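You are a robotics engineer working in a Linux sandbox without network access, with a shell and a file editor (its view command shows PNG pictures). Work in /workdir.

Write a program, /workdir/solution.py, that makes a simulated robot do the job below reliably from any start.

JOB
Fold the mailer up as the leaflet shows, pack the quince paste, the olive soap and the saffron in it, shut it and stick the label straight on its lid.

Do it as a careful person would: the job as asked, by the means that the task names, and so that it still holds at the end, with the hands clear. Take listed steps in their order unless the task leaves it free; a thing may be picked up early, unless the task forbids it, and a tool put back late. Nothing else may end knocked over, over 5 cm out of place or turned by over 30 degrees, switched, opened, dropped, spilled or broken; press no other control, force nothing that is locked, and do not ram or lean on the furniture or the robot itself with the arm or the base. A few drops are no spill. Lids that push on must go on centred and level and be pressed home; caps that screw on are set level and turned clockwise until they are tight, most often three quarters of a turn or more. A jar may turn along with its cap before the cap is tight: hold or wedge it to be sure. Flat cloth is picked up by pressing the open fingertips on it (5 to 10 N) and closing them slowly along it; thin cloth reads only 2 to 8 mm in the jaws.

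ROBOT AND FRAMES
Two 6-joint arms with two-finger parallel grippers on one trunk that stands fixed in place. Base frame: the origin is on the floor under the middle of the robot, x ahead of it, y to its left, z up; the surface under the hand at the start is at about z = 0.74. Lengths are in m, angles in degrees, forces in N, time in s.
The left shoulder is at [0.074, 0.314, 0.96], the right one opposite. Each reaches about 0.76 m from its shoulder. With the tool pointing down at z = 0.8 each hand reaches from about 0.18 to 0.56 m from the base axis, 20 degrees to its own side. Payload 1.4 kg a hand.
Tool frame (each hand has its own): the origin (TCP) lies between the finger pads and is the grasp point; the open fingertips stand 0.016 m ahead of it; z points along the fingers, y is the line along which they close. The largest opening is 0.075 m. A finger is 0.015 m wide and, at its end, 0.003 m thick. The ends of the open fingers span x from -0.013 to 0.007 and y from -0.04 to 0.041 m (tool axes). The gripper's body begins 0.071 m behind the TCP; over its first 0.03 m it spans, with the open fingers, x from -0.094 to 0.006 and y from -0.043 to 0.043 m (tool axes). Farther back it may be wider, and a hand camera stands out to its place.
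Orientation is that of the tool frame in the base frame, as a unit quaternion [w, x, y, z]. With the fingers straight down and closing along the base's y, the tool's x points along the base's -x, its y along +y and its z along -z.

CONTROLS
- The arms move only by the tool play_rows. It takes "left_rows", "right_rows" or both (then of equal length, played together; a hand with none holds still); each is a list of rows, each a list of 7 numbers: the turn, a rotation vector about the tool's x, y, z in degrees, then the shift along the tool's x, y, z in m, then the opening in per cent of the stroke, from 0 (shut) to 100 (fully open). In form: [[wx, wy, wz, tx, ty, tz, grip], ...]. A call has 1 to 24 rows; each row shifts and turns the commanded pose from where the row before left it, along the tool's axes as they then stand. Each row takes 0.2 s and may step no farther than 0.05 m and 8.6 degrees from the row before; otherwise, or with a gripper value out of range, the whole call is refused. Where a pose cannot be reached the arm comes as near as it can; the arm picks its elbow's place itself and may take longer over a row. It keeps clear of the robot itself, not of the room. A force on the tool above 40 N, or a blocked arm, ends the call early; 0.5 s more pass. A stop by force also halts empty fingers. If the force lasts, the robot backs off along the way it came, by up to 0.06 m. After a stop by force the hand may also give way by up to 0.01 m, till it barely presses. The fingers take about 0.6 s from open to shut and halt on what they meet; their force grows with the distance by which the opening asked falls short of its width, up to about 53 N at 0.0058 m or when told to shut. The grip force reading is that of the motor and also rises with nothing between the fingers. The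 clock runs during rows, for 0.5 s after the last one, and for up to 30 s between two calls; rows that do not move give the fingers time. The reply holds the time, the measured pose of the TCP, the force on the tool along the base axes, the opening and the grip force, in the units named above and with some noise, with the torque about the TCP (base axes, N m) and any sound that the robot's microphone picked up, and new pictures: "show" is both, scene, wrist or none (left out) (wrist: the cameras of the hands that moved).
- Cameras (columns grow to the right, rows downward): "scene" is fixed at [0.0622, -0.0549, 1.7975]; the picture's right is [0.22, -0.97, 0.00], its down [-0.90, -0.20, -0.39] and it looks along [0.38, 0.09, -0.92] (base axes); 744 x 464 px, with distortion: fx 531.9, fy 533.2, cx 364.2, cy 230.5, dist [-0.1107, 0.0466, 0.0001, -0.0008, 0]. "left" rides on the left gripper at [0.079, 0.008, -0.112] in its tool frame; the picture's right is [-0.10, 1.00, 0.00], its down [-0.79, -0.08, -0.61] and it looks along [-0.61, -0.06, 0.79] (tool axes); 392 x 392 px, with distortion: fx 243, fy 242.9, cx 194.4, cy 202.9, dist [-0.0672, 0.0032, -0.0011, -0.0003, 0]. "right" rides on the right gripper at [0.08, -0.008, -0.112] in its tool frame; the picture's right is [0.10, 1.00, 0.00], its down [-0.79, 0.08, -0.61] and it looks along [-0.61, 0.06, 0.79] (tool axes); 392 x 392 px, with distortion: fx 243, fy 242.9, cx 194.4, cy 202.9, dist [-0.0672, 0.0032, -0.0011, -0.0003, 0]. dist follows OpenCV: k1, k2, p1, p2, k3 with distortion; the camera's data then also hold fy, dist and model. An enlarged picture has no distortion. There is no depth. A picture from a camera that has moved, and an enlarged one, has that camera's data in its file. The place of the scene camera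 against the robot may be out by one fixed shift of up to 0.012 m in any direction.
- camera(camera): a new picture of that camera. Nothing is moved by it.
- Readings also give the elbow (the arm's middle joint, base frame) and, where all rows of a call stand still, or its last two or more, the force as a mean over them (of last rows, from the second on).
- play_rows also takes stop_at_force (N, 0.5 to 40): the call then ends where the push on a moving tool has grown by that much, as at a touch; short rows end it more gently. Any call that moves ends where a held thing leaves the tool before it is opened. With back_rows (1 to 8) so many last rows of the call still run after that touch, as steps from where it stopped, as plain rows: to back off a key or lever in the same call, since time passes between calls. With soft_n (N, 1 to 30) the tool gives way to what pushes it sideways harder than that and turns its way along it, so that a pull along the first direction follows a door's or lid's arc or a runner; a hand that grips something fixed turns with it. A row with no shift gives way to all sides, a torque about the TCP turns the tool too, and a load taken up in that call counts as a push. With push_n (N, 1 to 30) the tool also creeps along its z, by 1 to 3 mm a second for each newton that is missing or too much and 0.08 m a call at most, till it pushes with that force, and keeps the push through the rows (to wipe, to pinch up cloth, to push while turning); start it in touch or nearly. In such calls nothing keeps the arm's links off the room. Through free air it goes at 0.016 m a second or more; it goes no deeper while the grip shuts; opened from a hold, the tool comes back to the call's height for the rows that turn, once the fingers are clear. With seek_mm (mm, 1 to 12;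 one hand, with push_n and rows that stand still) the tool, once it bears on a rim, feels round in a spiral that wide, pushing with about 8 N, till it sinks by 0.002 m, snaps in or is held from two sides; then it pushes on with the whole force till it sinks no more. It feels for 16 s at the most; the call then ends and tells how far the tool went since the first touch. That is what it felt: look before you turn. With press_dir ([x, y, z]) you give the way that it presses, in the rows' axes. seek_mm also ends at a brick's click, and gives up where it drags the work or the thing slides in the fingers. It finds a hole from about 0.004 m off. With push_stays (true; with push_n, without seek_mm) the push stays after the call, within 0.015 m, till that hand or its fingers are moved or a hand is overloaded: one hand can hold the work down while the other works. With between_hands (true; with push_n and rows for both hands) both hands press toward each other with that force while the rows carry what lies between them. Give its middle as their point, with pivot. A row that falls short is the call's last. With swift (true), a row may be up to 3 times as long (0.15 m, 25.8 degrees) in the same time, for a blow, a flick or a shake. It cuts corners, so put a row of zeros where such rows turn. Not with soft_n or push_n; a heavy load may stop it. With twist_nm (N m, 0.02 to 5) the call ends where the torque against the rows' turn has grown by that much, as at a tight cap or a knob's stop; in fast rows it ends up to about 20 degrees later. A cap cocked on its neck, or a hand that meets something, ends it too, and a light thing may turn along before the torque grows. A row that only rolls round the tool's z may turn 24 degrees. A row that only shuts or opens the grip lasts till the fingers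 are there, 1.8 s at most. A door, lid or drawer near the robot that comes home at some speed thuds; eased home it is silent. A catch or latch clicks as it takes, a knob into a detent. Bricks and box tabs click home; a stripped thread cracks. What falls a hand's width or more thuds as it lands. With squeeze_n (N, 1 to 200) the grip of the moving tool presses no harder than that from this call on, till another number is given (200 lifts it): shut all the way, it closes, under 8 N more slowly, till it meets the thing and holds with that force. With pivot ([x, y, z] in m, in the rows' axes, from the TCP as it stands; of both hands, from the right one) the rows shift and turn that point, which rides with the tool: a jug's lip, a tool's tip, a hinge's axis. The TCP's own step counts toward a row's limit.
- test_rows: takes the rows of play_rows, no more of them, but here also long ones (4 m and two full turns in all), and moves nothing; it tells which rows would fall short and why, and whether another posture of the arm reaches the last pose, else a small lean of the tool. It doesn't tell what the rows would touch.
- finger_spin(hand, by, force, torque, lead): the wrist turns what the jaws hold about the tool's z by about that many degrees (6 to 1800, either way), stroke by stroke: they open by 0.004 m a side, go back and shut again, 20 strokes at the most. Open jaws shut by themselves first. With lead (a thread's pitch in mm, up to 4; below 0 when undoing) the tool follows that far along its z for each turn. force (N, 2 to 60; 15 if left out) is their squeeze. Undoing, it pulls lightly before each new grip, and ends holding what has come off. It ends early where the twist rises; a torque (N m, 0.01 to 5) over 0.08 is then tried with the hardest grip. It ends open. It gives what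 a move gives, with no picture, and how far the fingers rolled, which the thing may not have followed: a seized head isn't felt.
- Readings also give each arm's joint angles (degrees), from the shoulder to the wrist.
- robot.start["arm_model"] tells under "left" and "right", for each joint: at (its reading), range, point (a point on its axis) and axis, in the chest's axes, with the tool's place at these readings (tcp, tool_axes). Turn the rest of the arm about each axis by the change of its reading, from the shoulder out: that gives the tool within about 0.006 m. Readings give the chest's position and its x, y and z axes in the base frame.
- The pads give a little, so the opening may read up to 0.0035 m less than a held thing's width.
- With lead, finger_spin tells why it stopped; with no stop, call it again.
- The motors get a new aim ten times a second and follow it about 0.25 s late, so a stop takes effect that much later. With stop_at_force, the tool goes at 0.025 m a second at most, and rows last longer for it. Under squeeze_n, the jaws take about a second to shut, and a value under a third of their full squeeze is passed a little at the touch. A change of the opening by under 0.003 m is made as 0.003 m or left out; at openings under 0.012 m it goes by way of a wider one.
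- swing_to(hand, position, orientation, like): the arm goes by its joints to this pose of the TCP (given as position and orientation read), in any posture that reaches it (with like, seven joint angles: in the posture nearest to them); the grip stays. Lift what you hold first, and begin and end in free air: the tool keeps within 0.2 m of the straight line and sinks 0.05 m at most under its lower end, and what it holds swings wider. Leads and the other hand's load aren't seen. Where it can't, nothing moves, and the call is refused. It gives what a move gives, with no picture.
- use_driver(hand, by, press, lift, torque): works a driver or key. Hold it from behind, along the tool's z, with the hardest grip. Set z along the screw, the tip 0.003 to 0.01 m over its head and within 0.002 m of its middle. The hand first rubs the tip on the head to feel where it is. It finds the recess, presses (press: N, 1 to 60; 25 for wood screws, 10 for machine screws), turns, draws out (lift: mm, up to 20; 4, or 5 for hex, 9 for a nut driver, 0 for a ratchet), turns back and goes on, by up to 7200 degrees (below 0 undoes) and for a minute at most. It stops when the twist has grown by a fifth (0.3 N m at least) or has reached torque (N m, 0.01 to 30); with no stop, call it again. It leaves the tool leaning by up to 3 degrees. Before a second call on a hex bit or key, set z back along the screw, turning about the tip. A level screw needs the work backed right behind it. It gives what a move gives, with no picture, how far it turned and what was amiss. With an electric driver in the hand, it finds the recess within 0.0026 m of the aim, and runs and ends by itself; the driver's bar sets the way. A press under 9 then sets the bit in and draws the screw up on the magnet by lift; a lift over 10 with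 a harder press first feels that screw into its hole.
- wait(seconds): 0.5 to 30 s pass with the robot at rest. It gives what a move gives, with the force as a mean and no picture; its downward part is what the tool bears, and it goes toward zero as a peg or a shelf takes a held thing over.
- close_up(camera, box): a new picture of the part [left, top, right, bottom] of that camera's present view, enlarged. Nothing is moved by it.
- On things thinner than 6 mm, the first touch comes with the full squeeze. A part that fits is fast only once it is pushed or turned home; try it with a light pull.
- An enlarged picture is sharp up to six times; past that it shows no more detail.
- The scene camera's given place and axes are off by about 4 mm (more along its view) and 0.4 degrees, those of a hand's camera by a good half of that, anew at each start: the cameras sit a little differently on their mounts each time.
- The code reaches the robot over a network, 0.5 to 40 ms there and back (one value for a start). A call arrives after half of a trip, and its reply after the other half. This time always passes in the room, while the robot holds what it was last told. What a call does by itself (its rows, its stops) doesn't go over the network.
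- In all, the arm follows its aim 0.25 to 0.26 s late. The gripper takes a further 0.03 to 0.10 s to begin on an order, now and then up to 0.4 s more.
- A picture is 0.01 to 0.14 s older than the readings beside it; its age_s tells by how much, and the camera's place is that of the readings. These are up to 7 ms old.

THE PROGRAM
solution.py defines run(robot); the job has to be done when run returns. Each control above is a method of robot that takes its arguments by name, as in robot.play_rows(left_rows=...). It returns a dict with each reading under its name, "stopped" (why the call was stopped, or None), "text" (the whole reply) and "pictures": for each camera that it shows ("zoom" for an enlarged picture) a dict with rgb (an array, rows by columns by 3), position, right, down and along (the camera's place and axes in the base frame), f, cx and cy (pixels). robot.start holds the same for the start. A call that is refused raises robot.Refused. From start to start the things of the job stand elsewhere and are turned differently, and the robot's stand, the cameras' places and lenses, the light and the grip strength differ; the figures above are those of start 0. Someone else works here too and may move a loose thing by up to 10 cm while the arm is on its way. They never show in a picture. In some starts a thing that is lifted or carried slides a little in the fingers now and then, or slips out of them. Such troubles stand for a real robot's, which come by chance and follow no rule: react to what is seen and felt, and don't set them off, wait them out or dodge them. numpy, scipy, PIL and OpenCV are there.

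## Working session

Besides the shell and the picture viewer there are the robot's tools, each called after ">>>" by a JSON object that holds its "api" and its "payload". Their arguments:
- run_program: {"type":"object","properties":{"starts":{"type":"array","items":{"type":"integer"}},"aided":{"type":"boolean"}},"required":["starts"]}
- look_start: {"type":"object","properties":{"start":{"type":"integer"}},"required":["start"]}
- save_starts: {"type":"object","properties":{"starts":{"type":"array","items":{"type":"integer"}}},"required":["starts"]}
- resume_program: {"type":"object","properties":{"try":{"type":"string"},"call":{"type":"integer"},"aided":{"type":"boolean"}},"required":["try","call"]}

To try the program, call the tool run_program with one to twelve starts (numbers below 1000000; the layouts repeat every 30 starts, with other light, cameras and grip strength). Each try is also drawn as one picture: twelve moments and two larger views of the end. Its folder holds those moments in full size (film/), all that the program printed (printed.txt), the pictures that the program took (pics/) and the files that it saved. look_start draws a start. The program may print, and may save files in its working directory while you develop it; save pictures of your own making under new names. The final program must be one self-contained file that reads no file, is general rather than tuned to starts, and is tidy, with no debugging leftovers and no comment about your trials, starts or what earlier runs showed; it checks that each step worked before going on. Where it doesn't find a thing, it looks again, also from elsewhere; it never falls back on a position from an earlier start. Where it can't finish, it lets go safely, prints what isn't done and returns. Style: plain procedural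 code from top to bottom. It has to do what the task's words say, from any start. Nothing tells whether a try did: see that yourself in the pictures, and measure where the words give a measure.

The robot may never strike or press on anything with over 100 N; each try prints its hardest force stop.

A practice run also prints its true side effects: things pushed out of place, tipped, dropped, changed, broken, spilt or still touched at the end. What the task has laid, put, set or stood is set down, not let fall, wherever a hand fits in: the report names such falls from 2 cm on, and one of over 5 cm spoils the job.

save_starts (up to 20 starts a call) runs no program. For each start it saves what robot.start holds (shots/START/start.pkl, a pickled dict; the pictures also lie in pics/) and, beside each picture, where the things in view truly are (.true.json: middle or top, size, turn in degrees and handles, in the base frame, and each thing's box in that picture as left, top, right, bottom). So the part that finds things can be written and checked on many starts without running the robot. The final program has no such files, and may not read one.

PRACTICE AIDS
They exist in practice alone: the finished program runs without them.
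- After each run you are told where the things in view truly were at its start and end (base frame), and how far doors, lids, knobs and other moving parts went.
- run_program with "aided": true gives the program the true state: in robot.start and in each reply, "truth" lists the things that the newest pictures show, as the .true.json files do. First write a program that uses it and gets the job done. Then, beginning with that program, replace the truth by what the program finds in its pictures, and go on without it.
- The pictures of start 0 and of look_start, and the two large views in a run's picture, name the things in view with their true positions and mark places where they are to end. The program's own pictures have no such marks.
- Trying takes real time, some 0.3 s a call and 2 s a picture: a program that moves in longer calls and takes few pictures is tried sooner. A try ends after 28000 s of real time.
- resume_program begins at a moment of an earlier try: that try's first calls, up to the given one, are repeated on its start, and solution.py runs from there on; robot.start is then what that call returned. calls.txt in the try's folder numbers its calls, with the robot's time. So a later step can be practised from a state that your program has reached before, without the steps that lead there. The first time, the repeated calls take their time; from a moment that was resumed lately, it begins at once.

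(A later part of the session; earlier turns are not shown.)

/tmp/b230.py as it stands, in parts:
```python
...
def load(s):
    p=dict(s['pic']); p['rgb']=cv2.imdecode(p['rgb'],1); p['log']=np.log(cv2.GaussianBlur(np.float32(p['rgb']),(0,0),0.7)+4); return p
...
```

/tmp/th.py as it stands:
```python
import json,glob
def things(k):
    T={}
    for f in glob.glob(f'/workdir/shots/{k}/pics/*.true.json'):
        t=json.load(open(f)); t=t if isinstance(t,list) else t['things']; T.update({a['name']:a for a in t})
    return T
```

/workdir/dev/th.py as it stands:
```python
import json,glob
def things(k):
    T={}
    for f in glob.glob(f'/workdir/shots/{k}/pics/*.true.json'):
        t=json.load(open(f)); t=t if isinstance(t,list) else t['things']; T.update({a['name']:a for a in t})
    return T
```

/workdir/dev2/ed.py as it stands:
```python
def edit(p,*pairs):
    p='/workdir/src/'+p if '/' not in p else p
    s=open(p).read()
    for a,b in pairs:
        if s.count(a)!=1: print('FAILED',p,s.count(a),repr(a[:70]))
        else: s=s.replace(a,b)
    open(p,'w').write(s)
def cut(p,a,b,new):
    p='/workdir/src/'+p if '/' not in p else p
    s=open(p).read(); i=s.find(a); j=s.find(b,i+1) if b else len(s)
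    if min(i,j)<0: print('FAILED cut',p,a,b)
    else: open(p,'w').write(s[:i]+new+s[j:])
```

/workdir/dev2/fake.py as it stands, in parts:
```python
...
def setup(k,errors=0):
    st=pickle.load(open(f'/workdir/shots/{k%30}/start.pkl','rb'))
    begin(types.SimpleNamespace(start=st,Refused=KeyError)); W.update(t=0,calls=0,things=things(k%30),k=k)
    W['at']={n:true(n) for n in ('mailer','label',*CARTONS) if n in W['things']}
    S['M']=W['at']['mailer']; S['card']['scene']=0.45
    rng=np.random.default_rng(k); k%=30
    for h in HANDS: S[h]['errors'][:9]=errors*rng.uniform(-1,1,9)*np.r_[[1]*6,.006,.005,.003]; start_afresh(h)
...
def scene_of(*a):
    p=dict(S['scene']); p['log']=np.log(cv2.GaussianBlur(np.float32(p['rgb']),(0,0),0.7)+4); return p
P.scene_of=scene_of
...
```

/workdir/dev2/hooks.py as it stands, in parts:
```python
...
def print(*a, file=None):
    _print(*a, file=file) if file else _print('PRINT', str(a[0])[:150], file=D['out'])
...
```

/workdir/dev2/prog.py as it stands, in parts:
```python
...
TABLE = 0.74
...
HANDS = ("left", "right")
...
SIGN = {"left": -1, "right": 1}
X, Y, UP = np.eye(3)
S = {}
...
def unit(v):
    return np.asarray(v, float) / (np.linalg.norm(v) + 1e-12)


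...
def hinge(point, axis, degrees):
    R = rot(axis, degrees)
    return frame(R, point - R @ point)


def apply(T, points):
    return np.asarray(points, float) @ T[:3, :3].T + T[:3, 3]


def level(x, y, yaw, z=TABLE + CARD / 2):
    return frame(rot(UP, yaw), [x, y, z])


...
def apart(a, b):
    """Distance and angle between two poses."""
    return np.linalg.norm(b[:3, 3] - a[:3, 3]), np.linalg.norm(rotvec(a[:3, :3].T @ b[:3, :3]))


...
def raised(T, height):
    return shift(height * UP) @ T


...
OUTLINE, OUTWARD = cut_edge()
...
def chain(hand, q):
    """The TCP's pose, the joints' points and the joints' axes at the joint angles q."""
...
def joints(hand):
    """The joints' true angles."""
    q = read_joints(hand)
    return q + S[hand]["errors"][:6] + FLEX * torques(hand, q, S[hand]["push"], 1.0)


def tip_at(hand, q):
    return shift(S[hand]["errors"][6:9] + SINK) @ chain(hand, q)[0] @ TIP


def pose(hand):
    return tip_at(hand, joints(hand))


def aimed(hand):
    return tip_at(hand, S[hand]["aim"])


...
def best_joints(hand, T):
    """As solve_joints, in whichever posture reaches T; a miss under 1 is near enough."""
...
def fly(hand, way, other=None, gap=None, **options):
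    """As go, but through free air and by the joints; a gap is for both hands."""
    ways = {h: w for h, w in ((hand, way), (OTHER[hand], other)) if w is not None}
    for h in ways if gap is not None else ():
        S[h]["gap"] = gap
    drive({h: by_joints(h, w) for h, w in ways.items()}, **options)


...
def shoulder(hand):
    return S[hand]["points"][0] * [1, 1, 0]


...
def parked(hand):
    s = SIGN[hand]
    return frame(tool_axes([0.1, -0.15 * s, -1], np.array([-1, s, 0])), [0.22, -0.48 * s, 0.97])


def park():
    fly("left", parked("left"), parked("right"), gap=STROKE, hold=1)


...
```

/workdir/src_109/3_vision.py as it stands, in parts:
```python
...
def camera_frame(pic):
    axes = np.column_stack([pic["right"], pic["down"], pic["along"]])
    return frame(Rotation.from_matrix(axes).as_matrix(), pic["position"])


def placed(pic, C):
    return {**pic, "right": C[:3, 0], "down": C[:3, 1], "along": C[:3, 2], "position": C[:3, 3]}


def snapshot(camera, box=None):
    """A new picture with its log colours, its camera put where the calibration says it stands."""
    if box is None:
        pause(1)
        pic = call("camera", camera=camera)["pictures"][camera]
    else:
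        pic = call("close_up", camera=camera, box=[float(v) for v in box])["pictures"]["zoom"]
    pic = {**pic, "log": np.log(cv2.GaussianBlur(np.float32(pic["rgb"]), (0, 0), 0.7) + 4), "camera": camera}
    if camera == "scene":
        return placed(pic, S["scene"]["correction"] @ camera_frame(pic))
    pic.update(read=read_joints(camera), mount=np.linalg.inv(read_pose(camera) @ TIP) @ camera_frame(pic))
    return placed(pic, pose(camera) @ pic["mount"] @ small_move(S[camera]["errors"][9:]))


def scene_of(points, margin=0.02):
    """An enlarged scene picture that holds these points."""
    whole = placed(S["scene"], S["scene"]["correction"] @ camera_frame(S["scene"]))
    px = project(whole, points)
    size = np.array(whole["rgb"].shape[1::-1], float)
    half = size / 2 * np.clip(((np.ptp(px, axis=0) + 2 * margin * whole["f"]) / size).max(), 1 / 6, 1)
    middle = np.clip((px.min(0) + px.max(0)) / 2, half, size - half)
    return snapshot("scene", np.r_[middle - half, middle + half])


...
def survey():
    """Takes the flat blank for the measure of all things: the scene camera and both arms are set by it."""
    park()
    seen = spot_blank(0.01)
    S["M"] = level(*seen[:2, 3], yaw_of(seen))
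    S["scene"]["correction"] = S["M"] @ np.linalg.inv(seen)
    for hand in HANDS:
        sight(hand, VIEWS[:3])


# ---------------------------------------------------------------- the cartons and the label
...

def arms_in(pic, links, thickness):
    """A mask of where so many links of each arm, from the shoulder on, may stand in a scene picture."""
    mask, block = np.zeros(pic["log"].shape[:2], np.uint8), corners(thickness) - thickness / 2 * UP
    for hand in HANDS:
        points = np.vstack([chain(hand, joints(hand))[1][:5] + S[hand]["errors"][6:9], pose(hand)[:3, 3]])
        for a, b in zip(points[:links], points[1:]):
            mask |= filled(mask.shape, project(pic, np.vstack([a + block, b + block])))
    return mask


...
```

```bash
cd /workdir; cat > /tmp/occ.py <<'EOF'
import sys,pickle; sys.path[:0]=['/workdir/dev2']
from fake import *
cams=pickle.load(open('/tmp/cams.pkl','rb'))
setup(0)
pts=apply(level(0.41,0.1,0),OUTLINE)
def hidden(hand,T,eye,pts):
    q,miss=best_joints(hand,T); assert miss<1
    J=np.vstack([chain(hand,q)[1][:5],T[:3,3]])
    body=np.vstack([np.linspace(a,b,8) for a,b in zip(J,J[1:])])
    rays=pts-eye; rays/=np.linalg.norm(rays,axis=1)[:,None]
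    d=np.linalg.norm(np.cross(rays[:,None],(body-eye)[None]),axis=2).min(1)
    return (d<0.045).mean()
for k,j in sorted(cams.items(),key=lambda kv:kv[1]['position'][1]):
    eye=np.array(j['position'])
    r={h:[round(100*hidden(h,hinge(shoulder(h),UP,-SIGN[h]*sw)@raised(parked(h),z),eye,pts)) for z in (0,0.1) for sw in (0,25,50,75,100)] for h in HANDS}
    if max(r['left'][0],r['right'][0])>5: print(k,eye.round(2),{h:v for h,v in r.items() if v[0]>0})
print(best_joints('left',parked('left')), chain('left',best_joints('left',parked('left'))[0])[1].round(2))
EOF
python3 /tmp/occ.py
```

```text
225 [0.21 0.66 1.58] {'left': [38, 0, 0, 0, 0, 44, 0, 0, 0, 0]}
15 [0.16 0.71 1.52] {'left': [47, 3, 0, 0, 0, 45, 11, 0, 0, 0]}
64 [-0.02  0.72  1.52] {'left': [66, 55, 13, 0, 0, 43, 70, 27, 0, 0]}
215 [0.28 0.75 1.45] {'left': [32, 0, 0, 0, 0, 20, 0, 0, 0, 0]}
230 [-0.12  0.76  1.87] {'left': [48, 44, 16, 9, 9, 81, 46, 31, 9, 9]}
96 [0.07 1.2  2.14] {'left': [30, 9, 0, 0, 0, 28, 14, 0, 0, 0]}
(array([-46.75172593,  -7.14640043, 108.73709892,  68.32512849,
        91.68891611,  -2.08070148]), np.float64(6.506370964737481e-05)) [[0.06 0.3  0.92]
 [0.07 0.31 0.96]
 [0.05 0.29 1.22]
 [0.22 0.47 1.23]
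 [0.26 0.51 1.17]
 [0.24 0.49 1.12]]
```

```bash
cd /workdir; ls runs/114_start230/film; python3 - <<'EOF'
import cv2,glob,numpy as np
ims=[]
for f in ['runs/114_start230/film','runs/113_start215/film','runs/114_start225/film','runs/105_start96/film']:
    fs=sorted(glob.glob('/workdir/'+f+'/*.png')); im=cv2.imread(fs[0]); print(fs[0],im.shape); ims.append(cv2.resize(im,(700,int(700*im.shape[0]/im.shape[1]))))
h=min(i.shape[0] for i in ims); ims=[i[:h] for i in ims]
cv2.imwrite('/tmp/x.png',np.vstack([np.hstack(ims[:2]),np.hstack(ims[2:])]))
EOF
```

```text
00_0s.png
01_13s.png
02_32s.png
03_44s.png
04_60s.png
05_72s.png
06_90s.png
07_101s.png
08_124s.png
09_137s.png
10_162s.png
11_175s.png
/workdir/runs/114_start230/film/00_0s.png (400, 640, 3)
/workdir/runs/113_start215/film/00_0s.png (400, 640, 3)
/workdir/runs/114_start225/film/00_0s.png (400, 640, 3)
/workdir/runs/105_start96/film/00_0s.png (400, 640, 3)
```

View /tmp/x.png

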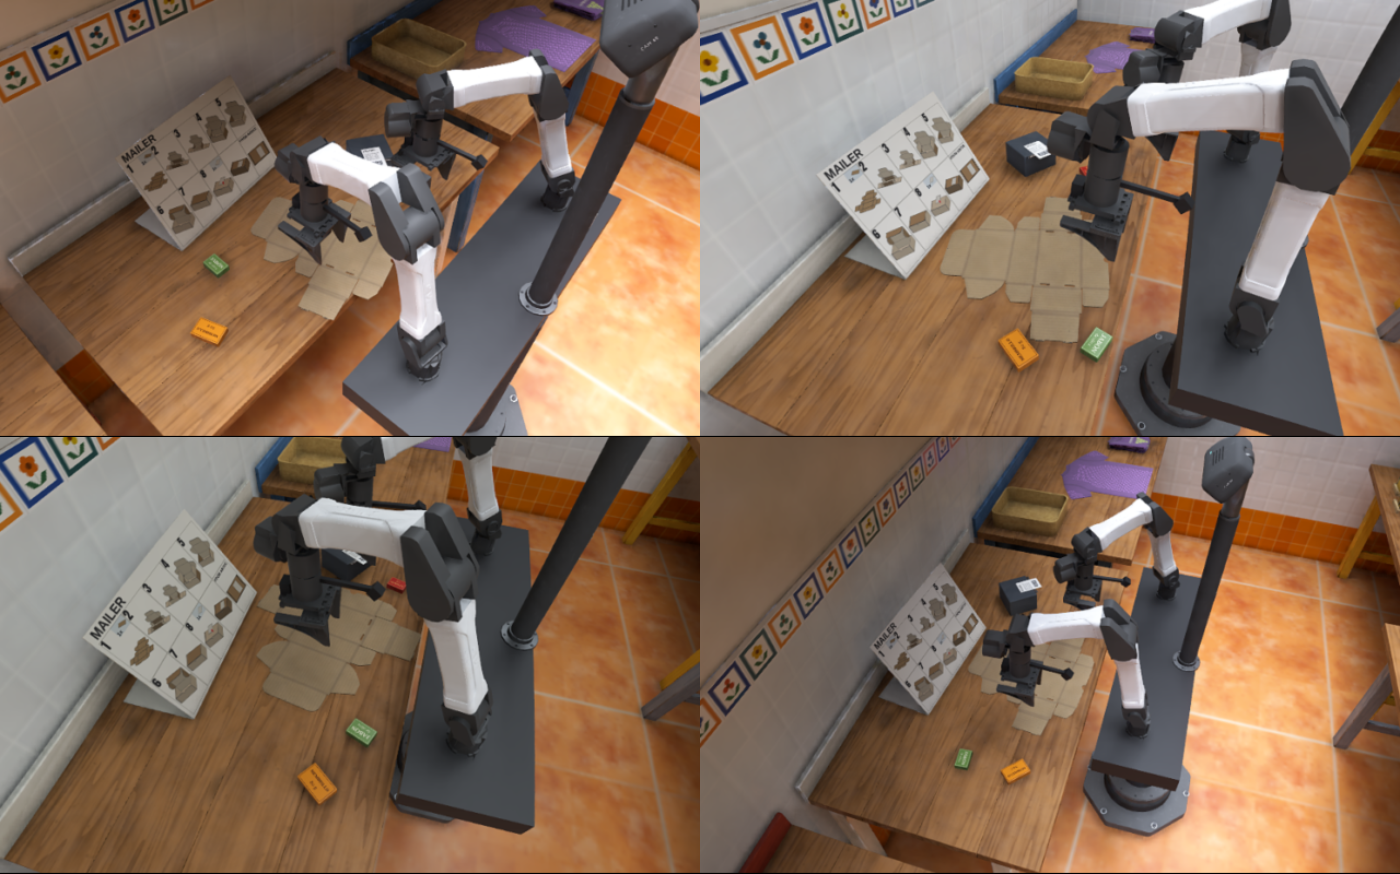

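```bash
cd /workdir; for r in 105_start64 105_start15 105_start96 113_start215 114_start225 105_start95 105_start28 103_start77; do echo $r; grep -E "press_label" runs/$r/log.txt | sed 's/.*label\[/label[/' ; done; grep -hE "press_label" runs/11[34]_start*/log.txt | sed 's/.*label\[/[/;s/ z.*//' | tr '\n' ' '
cat > /tmp/lb.py <<'EOF'
import sys,pickle; sys.path[:0]=['/workdir/dev2']
import cv2,numpy as np
rows=[]
for r in ('105_start64','105_start15','105_start96','113_start215','114_start225'):
    shots=pickle.load(open(f'/workdir/runs/{r}/shots.pkl','rb'))
    sel=[s for s in shots if 'label_near' in s['fn']]
    ims=[cv2.resize(cv2.imdecode(s['pic']['rgb'],1)[...,::-1],(320,200)) for s in sel[:4]]
    rows.append(np.hstack(ims+[np.zeros((200,320,3),np.uint8)]*(4-len(ims))))
cv2.imwrite('/tmp/x.png',np.vstack(rows))
EOF
python3 /tmp/lb.py
```

```text
105_start64
label[21.1,3.3,-1.0] z[0.804, 0.808] t3
105_start15
label[20.0,-0.3,-2.0] z[0.804, 0.808] t3
105_start96
label[19.0,-1.0,-2.0] z[0.804, 0.808] t3
113_start215
label[16.0,0.7,2.0] z[0.804, 0.808] t3
114_start225
label[17.0,0.4,2.0] z[0.804, 0.808] t3
105_start95
label[5.2,3.7,0.0] z[0.804, 0.808] t3
105_start28
label[17.0,-3.0,1.0] z[0.804, 0.808] t3
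103_start77
label[13.9,-6.2,0.0] z[0.804, 0.808] t3
[19.9,-3.3,0.0] [21.0,-0.4,-1.0] [18.9,-4.3,-1.0] [16.0,0.7,2.0] [20.0,1.0,-1.0] [20.0,-6.0,-0.0] [21.0,-0.4,-1.0] [17.9,-2.6,0.0] [20.0,0.7,-0.0] [17.9,-2.6,-0.0] [18.0,-1.6,0.0] [18.9,-3.3,1.0] [18.0,-1.6,-1.0] [17.0,0.4,2.0] [18.8,-6.7,0.0] [18.2,-4.1,-0.0] [19.9,-2.0,-1.0] [17.8,-4.6,0.0] [20.0,-4.0,0.0] [19.0,-0.0,1.0] [16.9,-1.9,0.0] [23.0,-1.4,-1.0] 
```

View /tmp/x.png

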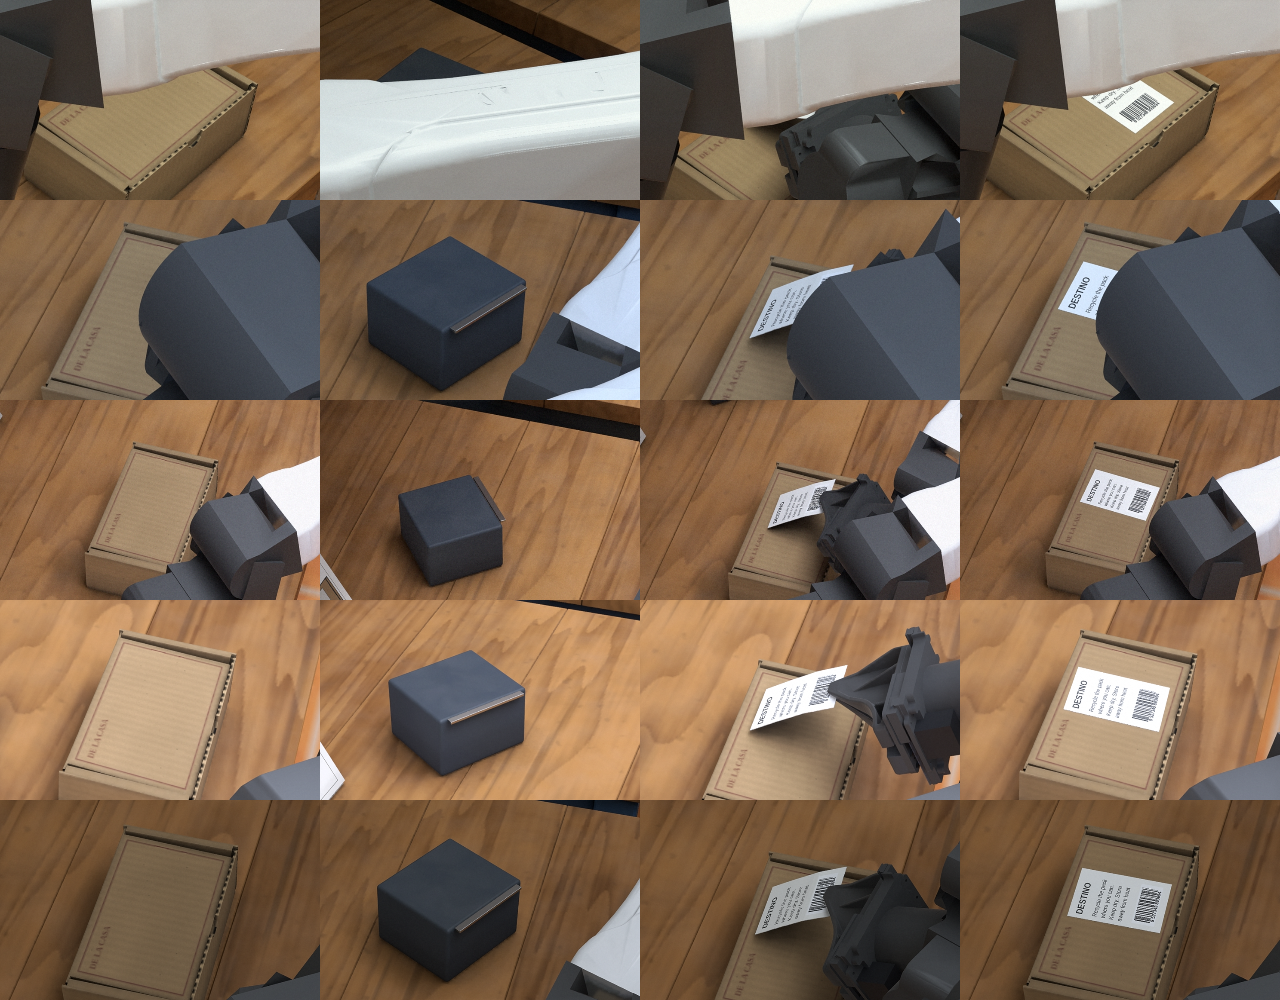

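```bash
cd /workdir; cat > /tmp/e.py <<'EOF'
import sys; sys.path.insert(0,'/workdir/dev2')
from ed import *
edit('3_vision.py',
 ('''    if camera == "scene":
        return placed(pic, S["scene"]["correction"] @ camera_frame(pic))
''','''    if camera == "scene":
        return placed({**pic, "arms": [links(hand) for hand in HANDS]}, S["scene"]["correction"] @ camera_frame(pic))
'''),
 ('''def snapshot(camera, box=None):
''','''def links(hand):
    """Points along an arm, from its shoulder to its fingers."""
    return np.vstack([chain(hand, joints(hand))[1][:5] + S[hand]["errors"][6:9], pose(hand)[:3, 3]])


def snapshot(camera, box=None):
'''),
 ('''def scene_of(points, margin=0.02):
    """An enlarged scene picture that holds these points."""
''','''def blocks_view(hand):
    """Whether the arm is parked between the scene camera and the place of work."""
    eye, forearm = S["scene"]["position"], np.linspace(*links(hand)[2:4], 8)
    clear = np.linalg.norm(np.cross(forearm - eye, unit(np.array([0.41, 0.1, TABLE]) - eye)), axis=1).min()
    return clear < 0.17 and apart(aimed(hand), parked(hand))[0] < 0.05


def scene_of(points, margin=0.02):
    """An enlarged scene picture that holds these points; a parked arm that blocks the view is swung aside for it."""
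'''),
 ('''    return snapshot("scene", np.r_[middle - half, middle + half])
''','''    blocking = [hand for hand in HANDS if blocks_view(hand)]
    for hand in blocking:
        fly(hand, hinge(shoulder(hand), UP, -75 * SIGN[hand]) @ parked(hand), hold=1)
    pic = snapshot("scene", np.r_[middle - half, middle + half])
    for hand in blocking:
        fly(hand, parked(hand), hold=1)
    return pic
'''),
 ('''def arms_in(pic, links, thickness):''','''def arms_in(pic, count, thickness):'''),
 ('''    for hand in HANDS:
        points = np.vstack([chain(hand, joints(hand))[1][:5] + S[hand]["errors"][6:9], pose(hand)[:3, 3]])
        for a, b in zip(points[:links], points[1:]):
''','''    for points in pic["arms"]:
        for a, b in zip(points[:count], points[1:]):
'''))
edit('/workdir/dev2/fake.py',("p=dict(S['scene']);","p=dict(S['scene'],arms=[links(h) for h in HANDS]);"))
EOF
python3 /tmp/e.py; python3 dev2/build.py -; cat > /tmp/occ.py <<'EOF'
import sys,pickle; sys.path[:0]=['/workdir/dev2']
from fake import *
cams=pickle.load(open('/tmp/cams.pkl','rb'))
setup(0); park()
out=[]
for k,j in cams.items():
    eye=np.array(j['position'])
    for hand in HANDS:
        forearm=np.linspace(*links(hand)[2:4],8)
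        out.append((round(float(np.linalg.norm(np.cross(forearm - eye, unit(np.array([0.41, 0.1, TABLE]) - eye)), axis=1).min()),3),k,hand[0],eye.round(2).tolist()))
for o in sorted(out)[:22]: print(o)
EOF
python3 /tmp/occ.py
```

```text
(0.026, 230, 'l', [-0.12, 0.76, 1.87])
(0.032, 15, 'l', [0.16, 0.71, 1.52])
(0.055, 64, 'l', [-0.02, 0.72, 1.52])
(0.069, 96, 'l', [0.07, 1.2, 2.14])
(0.07, 225, 'l', [0.21, 0.66, 1.58])
(0.116, 215, 'l', [0.28, 0.75, 1.45])
(0.18, 95, 'r', [-0.18, -0.65, 2.19])
(0.192, 28, 'r', [0.24, -0.55, 1.66])
(0.209, 203, 'l', [0.18, 0.37, 1.76])
(0.226, 77, 'r', [0.2, -0.46, 1.7])
(0.232, 23, 'l', [0.21, 0.35, 1.77])
(0.243, 57, 'l', [0.12, 0.23, 1.76])
(0.245, 16, 'l', [0.09, 0.36, 2.19])
(0.26, 67, 'l', [0.04, 0.22, 2.12])
(0.263, 53, 'l', [0.24, 0.3, 1.79])
(0.264, 44, 'l', [0.13, 0.18, 1.78])
(0.273, 221, 'l', [0.16, 0.19, 1.79])
(0.277, 41, 'l', [0.24, 0.26, 1.78])
(0.28, 216, 'l', [0.09, 0.09, 1.78])
(0.282, 205, 'r', [0.12, -0.25, 1.73])
(0.283, 52, 'l', [0.24, 0.25, 1.8])
(0.29, 11, 'l', [0.09, 0.17, 2.14])
```

```bash
cd /workdir; sed -i 's/return clear < 0.17 and/return clear < 0.16 and/' src/3_vision.py; sed -n 1498p runs/114_start226/solution.py; awk '$1>=227 && $1<=241' runs/114_start226/calls_log.txt | cut -c1-150; grep -n "break_crease" runs/114_start226/log.txt | cut -c1-100;  grep -E "break_crease" runs/114_start226/calls_log.txt | sed -n 7,22p | cut -c1-150; echo; grep -E "break_crease" runs/113_start215/calls_log.txt | head -16 | cut -c1-150; python3 - <<'EOF'
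import pickle,glob,numpy as np
for f in sorted(glob.glob('/workdir/runs/11[34]_start*/log.pkl')):
    L=pickle.load(open(f,'rb'))
    v=[(round(float(np.linalg.norm(e['F'][h]))),e['fn'][-1],h[0]) for e in L for h in ('left','right') if e['fn']]
    v.sort(reverse=True); seen=[]; 
    for x in v:
        if x[1] not in [s[1] for s in seen]: seen.append(x)
    print(f[14:26],seen[:3])
EOF
```

```text
    go(hand, [rolled(b) for b in (14, 14, 17, 20, 23, 26, 30, *np.linspace(35, angle, 4))], squeeze_n=18, hold=3)
229 230s break_crease:1489 |l p[-45,-84,28] e[1,3,-2] F[-4,4,0] g75 |M(405,100,-5.3) t0 mine[1.8,0.4,-0.9] 
231 233s break_crease:1492 |l p[-47,-86,3] e[-1,2,3] F[1,1,13] g75 |M(405,100,-5.3) t0 mine[1.8,0.4,-0.9] 
233 234s break_crease:1494 |l p[-47,-86,2] e[-1,-1,2] F[-3,2,16] g66/11 |M(405,99,-5.3) t0 mine[1.7,1.4,-0.9] 
235 235s break_crease:1495 |l p[-45,-85,3] e[1,1,3] F[-1,-2,25] g66/10 |M(405,99,-5.3) t0 mine[1.7,1.4,-0.9] 
237 237s break_crease:1497 |l p[-45,-85,11] e[1,-1,3] F[2,-5,21] g65/8 |M(405,99,-5.3) t0 mine[1.7,1.4,-0.9] fr13
239 239s break_crease:1498 |l p[-48,-88,18] e[-2,-16,-9] F[-1,1,1] g61 |M(405,99,-5.3) t0 mine[1.7,1.4,-0.9] fr3
241 239s settle:267 |M(405,99,-5.3) t0 mine[1.7,1.4,-0.9] fr3
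31:  !! 239 break_crease:1498 stopped in row 7 (left hand): the force on the tool passed its limit a
32:.break_crease(front,-0.045,0.0643) @227-239 TROUBLE stopped in row 7 (left hand): the force on th
33:FAIL stopped in row 7 (left hand): the force on the tool passed its limit at 40 N (the readings a
37:.break_crease(front,-0.045,0.0643) @261-279 282s M(404,96,-5.3) t0 mine[-0.3,2.1,-0.7] fr24
39:.break_crease(tuck,0.0,0.0589) @284-302 308s M(405,98,-5.3) t0 mine[-0.8,-2.3,-0.0] fr24 tu25
  !! 239 break_crease:1498 stopped in row 7 (left hand): the force on the tool passed its limit at 40 N (the readings are from after the stop); the co
263 266s break_crease:1489 |l p[-45,-91,33] e[1,-3,3] F[-5,4,1] g75 |M(405,99,-5.3) t0 mine[-1.0,-1.0,-0.7] fr3
265 268s break_crease:1492 |l p[-48,-91,3] e[-2,-3,3] F[-2,2,14] g75 |M(405,99,-5.3) t0 mine[-1.0,-1.0,-0.7] fr3
267 270s break_crease:1494 |l p[-48,-90,3] e[-2,-5,3] F[-2,1,17] g59/12 |M(404,96,-5.3) t1 mine[-0.3,2.1,-0.7] fr2
269 271s break_crease:1495 |l p[-47,-90,3] e[-1,-4,3] F[0,-2,24] g59/11 |M(404,96,-5.3) t1 mine[-0.3,2.1,-0.7] fr2
271 273s break_crease:1497 |l p[-48,-89,12] e[-2,-4,4] F[1,-4,22] g59/12 |M(404,96,-5.3) t0 mine[-0.3,2.1,-0.7] fr14
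273 277s break_crease:1498 |l p[-50,-75,34] e[-4,-4,6] F[1,-2,16] g59/15 |M(404,96,-5.3) t0 mine[-0.3,2.1,-0.7] fr55
275 278s break_crease:1499 |l p[-49,-77,37] e[-3,-5,6] F[1,0,-1] g75 |M(404,96,-5.3) t0 mine[-0.3,2.1,-0.7] fr24
277 279s break_crease:1501 |l p[-47,-60,72] e[-1,-2,3] F[3,0,-3] g75 |M(404,96,-5.3) t0 mine[-0.3,2.1,-0.7] fr24
286 293s break_crease:1489 |l p[-1,254,33] e[0,-1,3] F[-6,-1,1] g70 |M(404,96,-5.3) t0 mine[-0.0,-0.2,-0.0] fr24
288 295s break_crease:1492 |l p[-3,255,1] e[-2,0,1] F[0,0,16] g70 |M(404,96,-5.3) t0 mine[-0.0,-0.2,-0.0] fr24
290 296s break_crease:1494 |l p[-2,253,1] e[-1,0,1] F[-2,-1,17] g62/8 |M(405,99,-5.3) t0 mine[-0.7,-3.3,-0.0] fr24
292 298s break_crease:1495 |l p[-2,253,2] e[-1,0,2] F[-1,1,26] g62/7 |M(405,99,-5.3) t0 mine[-0.7,-3.3,-0.0] fr24
294 299s break_crease:1497 |l p[-2,253,10] e[-1,1,3] F[3,3,21] g61/12 |M(405,99,-5.3) t0 mine[-0.7,-3.3,-0.0] fr24 tu14
296 303s break_crease:1498 |l p[-2,245,30] e[-1,6,5] F[-1,4,13] g52/15 |M(405,99,-5.3) t0 mine[-0.7,-3.3,-0.0] fr24 tu55
298 304s break_crease:1499 |l p[-2,246,36] e[-1,6,7] F[2,0,-2] g75 |M(405,99,-5.3) t0 mine[-0.7,-3.3,-0.0] fr24 tu25

209 217s break_crease:1486 |l p[-46,-89,30] e[0,-1,0] F[-6,5,1] g75 |M(412,100,-2.1) t0 mine[1.1,0.2,0.4] 
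211 219s break_crease:1489 |l p[-48,-89,4] e[-2,-1,4] F[-1,2,16] g75 |M(412,100,-2.1) t0 mine[1.1,0.2,0.4] 
213 220s break_crease:1491 |l p[-47,-90,3] e[-1,-4,3] F[3,-2,18] g65/9 |M(412,99,-2.1) t0 mine[1.0,1.2,0.4] 
215 222s break_crease:1492 |l p[-47,-89,3] e[-1,-4,3] F[-1,-2,25] g65/8 |M(412,99,-2.1) t0 mine[1.0,1.2,0.4] 
217 224s break_crease:1494 |l p[-46,-83,9] e[0,2,1] F[3,0,20] g43 |M(413,99,-2.1) t0 mine[0.0,1.2,0.4] 
219 228s break_crease:1495 |l p[-48,-60,6] e[-2,11,-22] F[1,-2,7] g0/46 |M(412,98,-2.1) t0 mine[1.0,2.2,0.4] 
221 229s break_crease:1496 |l p[-43,-75,36] e[3,-3,5] F[0,-1,-2] g75 |M(414,103,-3.1) t0 mine[-0.8,-2.9,1.4] 
223 231s break_crease:1498 |l p[-44,-58,73] e[2,0,3] F[-1,0,-2] g75 |M(414,103,-3.1) t0 mine[-0.8,-2.9,1.4] 
232 244s break_crease:1486 |l p[-44,-89,31] e[2,-1,1] F[-5,5,0] g75 |M(414,103,-3.1) t0 mine[-0.5,0.2,0.5] 
234 246s break_crease:1489 |l p[-48,-88,3] e[-2,-1,3] F[-3,1,14] g75 |M(414,103,-3.1) t0 mine[-0.5,0.2,0.5] 
236 248s break_crease:1491 |l p[-48,-88,2] e[-2,-2,2] F[1,-1,18] g67/6 |M(414,102,-2.1) t0 mine[-0.6,1.2,-0.5] 
238 249s break_crease:1492 |l p[-48,-89,3] e[-2,-3,3] F[-1,-2,25] g65/13 |M(414,102,-2.1) t0 mine[-0.6,1.2,-0.5] 
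240 251s break_crease:1494 |l p[-47,-88,12] e[-1,-4,4] F[1,-4,21] g65/11 |M(414,102,-2.1) t0 mine[-0.6,1.2,-0.5] fr14
242 253s break_crease:1495 |l p[-48,-91,18] e[-2,-20,-9] F[2,-2,0] g57 |M(415,104,-3.1) t0 mine[-1.5,-0.9,0.5] fr4
  !! 242 break_crease:1495 stopped in row 7 (left hand): the force on the tool passed its limit at 40 N (the readings are from after the stop); the co
266 282s break_crease:1486 |l p[-45,-88,30] e[1,-1,0] F[-6,5,2] g75 |M(415,104,-3.1) t0 mine[-1.2,-0.5,0.4] fr4
113_start212 [(26, 'push_front_wall', 'l'), (26, 'press', 'l'), (25, 'break_crease', 'l')]
113_start213 [(26, 'push_front_wall', 'l'), (26, 'press', 'l'), (25, 'break_crease', 'l')]
113_start214 [(27, 'push_front_wall', 'l'), (26, 'break_crease', 'l'), (25, 'latch_side', 'l')]
113_start215 [(26, 'push_front_wall', 'l'), (26, 'break_crease', 'l'), (25, 'press', 'l')]
113_start216 [(7, 'set_aside', 'l'), (6, 'withdraw', 'r'), (6, 'sight', 'l')]
113_start217 [(25, 'break_crease', 'l'), (23, 'latch_side', 'l'), (20, 'push_wing', 'r')]
113_start218 [(27, 'break_crease', 'l'), (26, 'push_front_wall', 'l'), (26, 'press', 'l')]
113_start219 [(25, 'press', 'l'), (25, 'break_crease', 'l'), (24, 'push_front_wall', 'l')]
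113_start220 [(28, 'break_crease', 'l'), (26, 'push_front_wall', 'l'), (25, 'press', 'l')]
113_start221 [(26, 'push_front_wall', 'l'), (25, 'press', 'l'), (25, 'break_crease', 'l')]
113_start222 [(26, 'push_front_wall', 'l'), (25, 'break_crease', 'l'), (24, 'press', 'l')]
113_start235 [(27, 'push_front_wall', 'l'), (25, 'press', 'l'), (25, 'break_crease', 'l')]
114_start223 [(27, 'push_front_wall', 'l'), (26, 'press', 'l'), (26, 'break_crease', 'l')]
114_start224 [(25, 'push_front_wall', 'l'), (25, 'press', 'l'), (25, 'latch_side', 'l')]
114_start225 [(25, 'push_front_wall', 'l'), (24, 'press', 'l'), (24, 'break_crease', 'l')]
114_start226 [(26, 'push_front_wall', 'l'), (26, 'break_crease', 'l'), (25, 'press', 'l')]
114_start227 [(27, 'break_crease', 'l'), (25, 'push_front_wall', 'l'), (25, 'press', 'l')]
114_start228 [(26, 'push_front_wall', 'l'), (25, 'break_crease', 'l'), (24, 'press', 'l')]
114_start229 [(26, 'break_crease', 'l'), (25, 'push_front_wall', 'l'), (24, 'press', 'l')]
114_start230 [(13, 'drag', 'l'), (6, 'sight', 'r'), (5, 'set_aside', 'l')]
114_start231 [(27, 'break_crease', 'l'), (25, 'push_front_wall', 'l'), (25, 'press', 'l')]
114_start232 [(25, 'push_front_wall', 'l'), (25, 'press', 'l'), (25, 'break_crease', 'l')]
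114_start246 [(26, 'break_crease', 'l'), (25, 'push_front_wall', 'l'), (25, 'latch_side', 'l')]
114_start259 [(25, 'push_front_wall', 'l'), (25, 'break_crease', 'l'), (23, 'press', 'l')]
```

```bash
cd /workdir; grep -E "shove|pick|find\(saff|^==" runs/114_start229/log.txt | cut -c1-130 | head -24; echo; grep -E "shove|pick|find\(saff|^==" runs/114_start259/log.txt | cut -c1-130; grep shove runs/114_start259/calls_log.txt | cut -c1-100 | head
```

```text
== 0 survey @0 0s real 0s cpu 0s
.find(saffron) @47-49 49s (698,-120,49.9) off[0.4,0.6,-1.3]
.shove(saffron) @49-74 93s True (706,-117,56.2) in box[114.7,297.3,158.0] z0.748 t0
== 1 clear_table @74 93s real 115s cpu 25s
.find(saffron) @87-89 98s (705,-117,55.5) off[0.1,0.3,-0.7]
.pick(olive soap,left,180,45,0) @92-108 115s True (678,203,-25.8) in box[-192.7,204.4,76.0] z0.852 t2
.find(saffron) @131-133 132s (706,-117,55.5) off[0.1,-0.1,-0.7]
.pick(quince paste,left,0,20,0) @136-152 147s True (445,405,-129.8) in box[-342.1,-64.5,-28.0] z0.858 t0
.find(saffron) @168-170 156s (706,-117,57.4) off[-0.1,-0.0,1.2]
.pick(saffron,right,270,55,15) @173-189 175s True (707,-120,71.2) in box[117.4,298.9,173.0] z0.852 t0
.find(saffron) @205-207 187s (389,-210,75.7) off[1.0,-0.0,0.6]
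== 2 lay_out @207 187s real 225s cpu 29s
== 3 lift_flaps @290 295s real 343s cpu 35s
== 4 fold_back_wall @359 372s real 451s cpu 50s
== 5 fold_front_wall @409 435s real 555s cpu 57s
== 6 turn_to_robot @437 474s real 598s cpu 62s
== 7 fold_right_side @445 489s real 614s cpu 63s
== 8 fold_left_side @610 643s real 900s cpu 80s
== 9 pack_cartons @769 785s real 1167s cpu 93s
..pick(olive soap,left,0,28) @806-822 TROUBLE stopped in row 5 (left hand): the held thing left the tool; the commanded pose is no
..pick(olive soap,left,0,28) @836-852 865s True (375,483,29.2) in box[-349.8,-136.8,137.0] z0.86 t1
..pick(quince paste,left,0,28) @882-898 907s True (478,488,-96.8) in box[-385.5,-40.1,11.0] z0.859 t1
..find(saffron) @922-924 929s (389,-210,75.7) off[1.1,0.0,0.6]
..pick(saffron,right,270,15) @930-946 951s True (389,-211,75.2) in box[306.5,89.1,-177.0] z0.86 t0

== 0 survey @0 0s real 0s cpu 0s
.find(saffron) @42-44 43s (705,-125,50.2) off[1.3,0.1,-1.1]
.shove(saffron) @44-66 86s True (751,-162,50.3) in box[145.7,343.8,152.0] z0.748 t0
== 1 clear_table @66 86s real 111s cpu 26s
.find(saffron) @72-74 86s (752,-160,49.9) off[1.9,0.4,-0.4]
.pick(olive soap,left,180,45,0) @77-93 103s True (684,202,-24.7) in box[-196.8,204.5,77.0] z0.854 t1
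.find(saffron) @109-111 115s (752,-160,49.2) off[2.0,0.2,-1.0]
.pick(quince paste,left,0,20,0) @114-130 129s True (449,394,-130.7) in box[-337.0,-64.5,-29.0] z0.862 t1
.find(saffron) @146-148 138s (752,-160,49.2) off[1.8,0.5,-1.0]
.shove(saffron) @148-170 198s True (753,-157,50.3) in box[140.4,344.7,152.0] z0.748 t0
.find(saffron) @174-176 198s (754,-155,50.5) off[1.8,0.5,0.2]
.shove(saffron) @176-195 258s True (750,-176,47.3) in box[159.6,345.7,149.0] z0.748 t0
.find(saffron) @199-201 258s (751,-174,46.7) off[1.6,0.1,-0.5]
== 2 lay_out @201 258s real 353s cpu 107s
== 3 lift_flaps @284 366s real 486s cpu 114s
== 4 fold_back_wall @353 443s real 590s cpu 129s
== 5 fold_front_wall @403 504s real 667s cpu 135s
== 6 turn_to_robot @431 542s real 706s cpu 140s
== 7 fold_right_side @441 559s real 724s cpu 140s
== 8 fold_left_side @592 694s real 954s cpu 155s
== 9 pack_cartons @739 821s real 1185s cpu 170s
..pick(olive soap,left,0,28) @776-792 873s True (384,494,30.3) in box[-352.6,-145.3,140.0] z0.86 t0
..pick(quince paste,left,0,28) @822-838 913s True (482,486,-97.7) in box[-378.2,-51.5,12.0] z0.858 t1
..find(saffron) @862-864 935s (751,-174,47.1) off[1.7,-0.0,-0.2]
..shove(saffron) @864-884 989s True (750,-172,48.3) in box[150.4,423.0,158.0] z0.748 t0
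..find(saffron) @884-886 989s (751,-170,47.7) off[1.5,0.0,-0.6]
..shove(saffron) @886-907 1045s True (752,-168,48.3) in box[146.0,423.5,158.0] z0.748 t0
..find(saffron) @907-909 1045s (752,-166,48.0) off[1.3,0.4,-0.3]
..shove(saffron) @909-931 1100s True (752,-164,49.3) in box[142.2,422.1,159.0] z0.748 t0
..find(saffron) @931-933 1100s (753,-162,50.5) off[1.9,0.0,1.2]
..shove(saffron) @933-951 1157s True (750,-187,49.3) in box[164.5,428.1,159.0] z0.748 t0
..find(saffron) @951-953 1157s (751,-185,50.5) off[2.2,0.3,1.2]
..pick(saffron,right,270,55,25) @956-984 1187s False (751,-189,50.3) in box[166.0,429.7,160.0] z0.748 t0
..find(saffron) @984-986 1187s (752,-188,50.5) off[1.6,-0.4,0.2]
..pick(saffron,right,270,55,25) @989-1009 1209s True (767,-193,77.3) in box[164.3,446.1,-173.0] z0.853 t0
..find(saffron) @1021-1023 1221s (404,-215,75.7) off[1.2,-0.6,0.5]
..pick(saffron,right,270,15) @1029-1045 1242s True (402,-215,75.3) in box[308.9,110.3,-175.0] z0.859 t0
== 10 fold_wings @1069 1264s real 1668s cpu 327s
== 11 shut_lid @1187 1385s real 1902s cpu 347s
== 12 stick_label @1237 1446s real 2024s cpu 354s
== end @1317 1531s real 2140s cpu 355s M(413,101,-88.7) t0 mine[1.8,-1.2,0.4] ba91 fr89 LBE90 LFE90 LI99 LO90 LT80 LW100 li92 RBE9
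57 71s shove:1231 |r p[122,273,98] e[1,0,0] F[3,-5,1] g0/38 |M(444,51,-101.7) t0 mine[0.0,0.0,-0.0] 
59 75s shove:1232 |r p[111,291,19] e[-1,0,2] F[2,-4,2] g0/39 |M(444,51,-101.7) t0 mine[0.0,0.0,-0.0]
61 79s shove:1233 |r p[130,356,13] e[-15,14,-4] F[-1,-1,3] g0/38 |M(444,51,-101.7) t0 mine[0.0,0.0,-
63 81s shove:1234 |r p[142,344,60] e[-3,3,-27] F[-2,4,-1] g0/38 |M(444,51,-101.7) t0 mine[0.0,0.0,-0
66 86s shove:1236 |r p[567,-112,230] e[2,-1,1] F[1,0,-1] g0/38 |M(444,51,-101.7) t0 mine[0.0,0.0,-0.
159 182s shove:1231 |r p[144,327,102] e[-1,1,4] F[3,-7,1] g0/38 |M(444,51,-101.7) t0 mine[0.0,0.0,-0
161 186s shove:1232 |r p[137,343,19] e[0,-1,1] F[2,-5,2] g0/39 |M(444,51,-101.7) t0 mine[0.0,0.0,-0.
163 190s shove:1233 |r p[82,341,-2] e[3,9,-20] F[2,-3,1] g0/38 |M(444,51,-101.7) t0 mine[0.0,0.0,-0.
165 192s shove:1234 |r p[81,337,61] e[3,6,-27] F[-3,5,-2] g0/39 |M(444,51,-101.7) t0 mine[0.0,0.0,-0
168 198s shove:1236 |r p[564,-111,231] e[-1,1,2] F[1,2,2] g0/38 |M(444,51,-101.7) t0 mine[0.0,0.0,-0
```

```bash
cd /workdir; cat > /tmp/sv.py <<'EOF'
import sys,pickle; sys.path[:0]=['/workdir/dev2']
from fake import *
for run in ('114_start229','114_start259','113_start235'):
    L=pickle.load(open(f'/workdir/runs/{run}/log.pkl','rb')); setup(0)
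    ev=[e for e in L if e['fn'] and e['fn'][-1]=='shove']
    lines=sorted({e['line'] for e in ev}); prev=None
    for a,b in zip(ev,ev[1:]):
        if a['line']==lines[1] and b['line']==lines[2]:
            h='right' if '235' not in run else 'left'
            S[h]['errors']=a['errors'][h]; A,B=tip_at(h,a['q'][h]),tip_at(h,b['q'][h]); E=tip_at(h,b['aim'][h])
            print(run,a['n'],'from',A[:3,3].round(3),'to',B[:3,3].round(3),'aim',E[:3,3].round(3),'z',A[:3,2].round(2),'x',A[:3,0].round(2),'lean',round(np.degrees(np.arccos(-A[2,2]))),'elbow',round(a['q'][h][2]),'F',np.round(b['F'][h]))
EOF
python3 /tmp/sv.py
```

```text
114_start229 65 from [ 0.699 -0.114  0.762] to [ 0.75  -0.07   0.743] aim [ 0.741 -0.071  0.759] z [ 0.72  0.2  -0.67] x [ 0.27 -0.96  0.  ] lean 48 elbow 75 F [-12.  -5.   4.]
114_start259 59 from [ 0.707 -0.118  0.761] to [ 0.766 -0.149  0.755] aim [ 0.749 -0.161  0.759] z [ 0.61  0.16 -0.78] x [ 0.26 -0.96  0.  ] lean 39 elbow 59 F [-1.  1.  2.]
114_start259 161 from [ 0.752 -0.153  0.76 ] to [ 0.761 -0.099  0.739] aim [ 0.753 -0.094  0.759] z [ 0.72  0.15 -0.67] x [ 0.2  -0.98  0.  ] lean 48 elbow 56 F [-4. -2.  1.]
114_start259 188 from [ 0.754 -0.148  0.76 ] to [ 0.777 -0.199  0.753] aim [ 0.755 -0.209  0.759] z [ 0.72  0.15 -0.67] x [ 0.21 -0.98 -0.  ] lean 48 elbow 53 F [-2.  0.  4.]
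114_start259 875 from [ 0.751 -0.174  0.76 ] to [ 0.757 -0.12   0.737] aim [ 0.752 -0.108  0.759] z [ 0.73  0.11 -0.68] x [ 0.18 -0.98  0.02] lean 47 elbow 57 F [-7. -4.  3.]
114_start259 898 from [ 0.751 -0.163  0.761] to [ 0.76  -0.109  0.736] aim [ 0.752 -0.104  0.759] z [ 0.73  0.13 -0.67] x [ 0.18 -0.98  0.01] lean 48 elbow 56 F [-10.  -6.   4.]
114_start259 922 from [ 0.755 -0.159  0.764] to [ 0.769 -0.107  0.745] aim [ 0.753 -0.1    0.759] z [ 0.73  0.14 -0.67] x [ 0.19 -0.98  0.  ] lean 48 elbow 54 F [-9. -5.  3.]
114_start259 944 from [ 0.755 -0.155  0.762] to [ 0.776 -0.202  0.751] aim [ 0.754 -0.216  0.759] z [ 0.73  0.14 -0.67] x [ 0.19 -0.98  0.  ] lean 48 elbow 53 F [-3.  1.  3.]
113_start235 93 from [0.216 0.333 0.757] to [0.262 0.333 0.756] aim [0.278 0.334 0.758] z [-0.01 -0.   -1.  ] x [-0.16  0.99  0.  ] lean 0 elbow 158 F [-4. -1.  4.]
```

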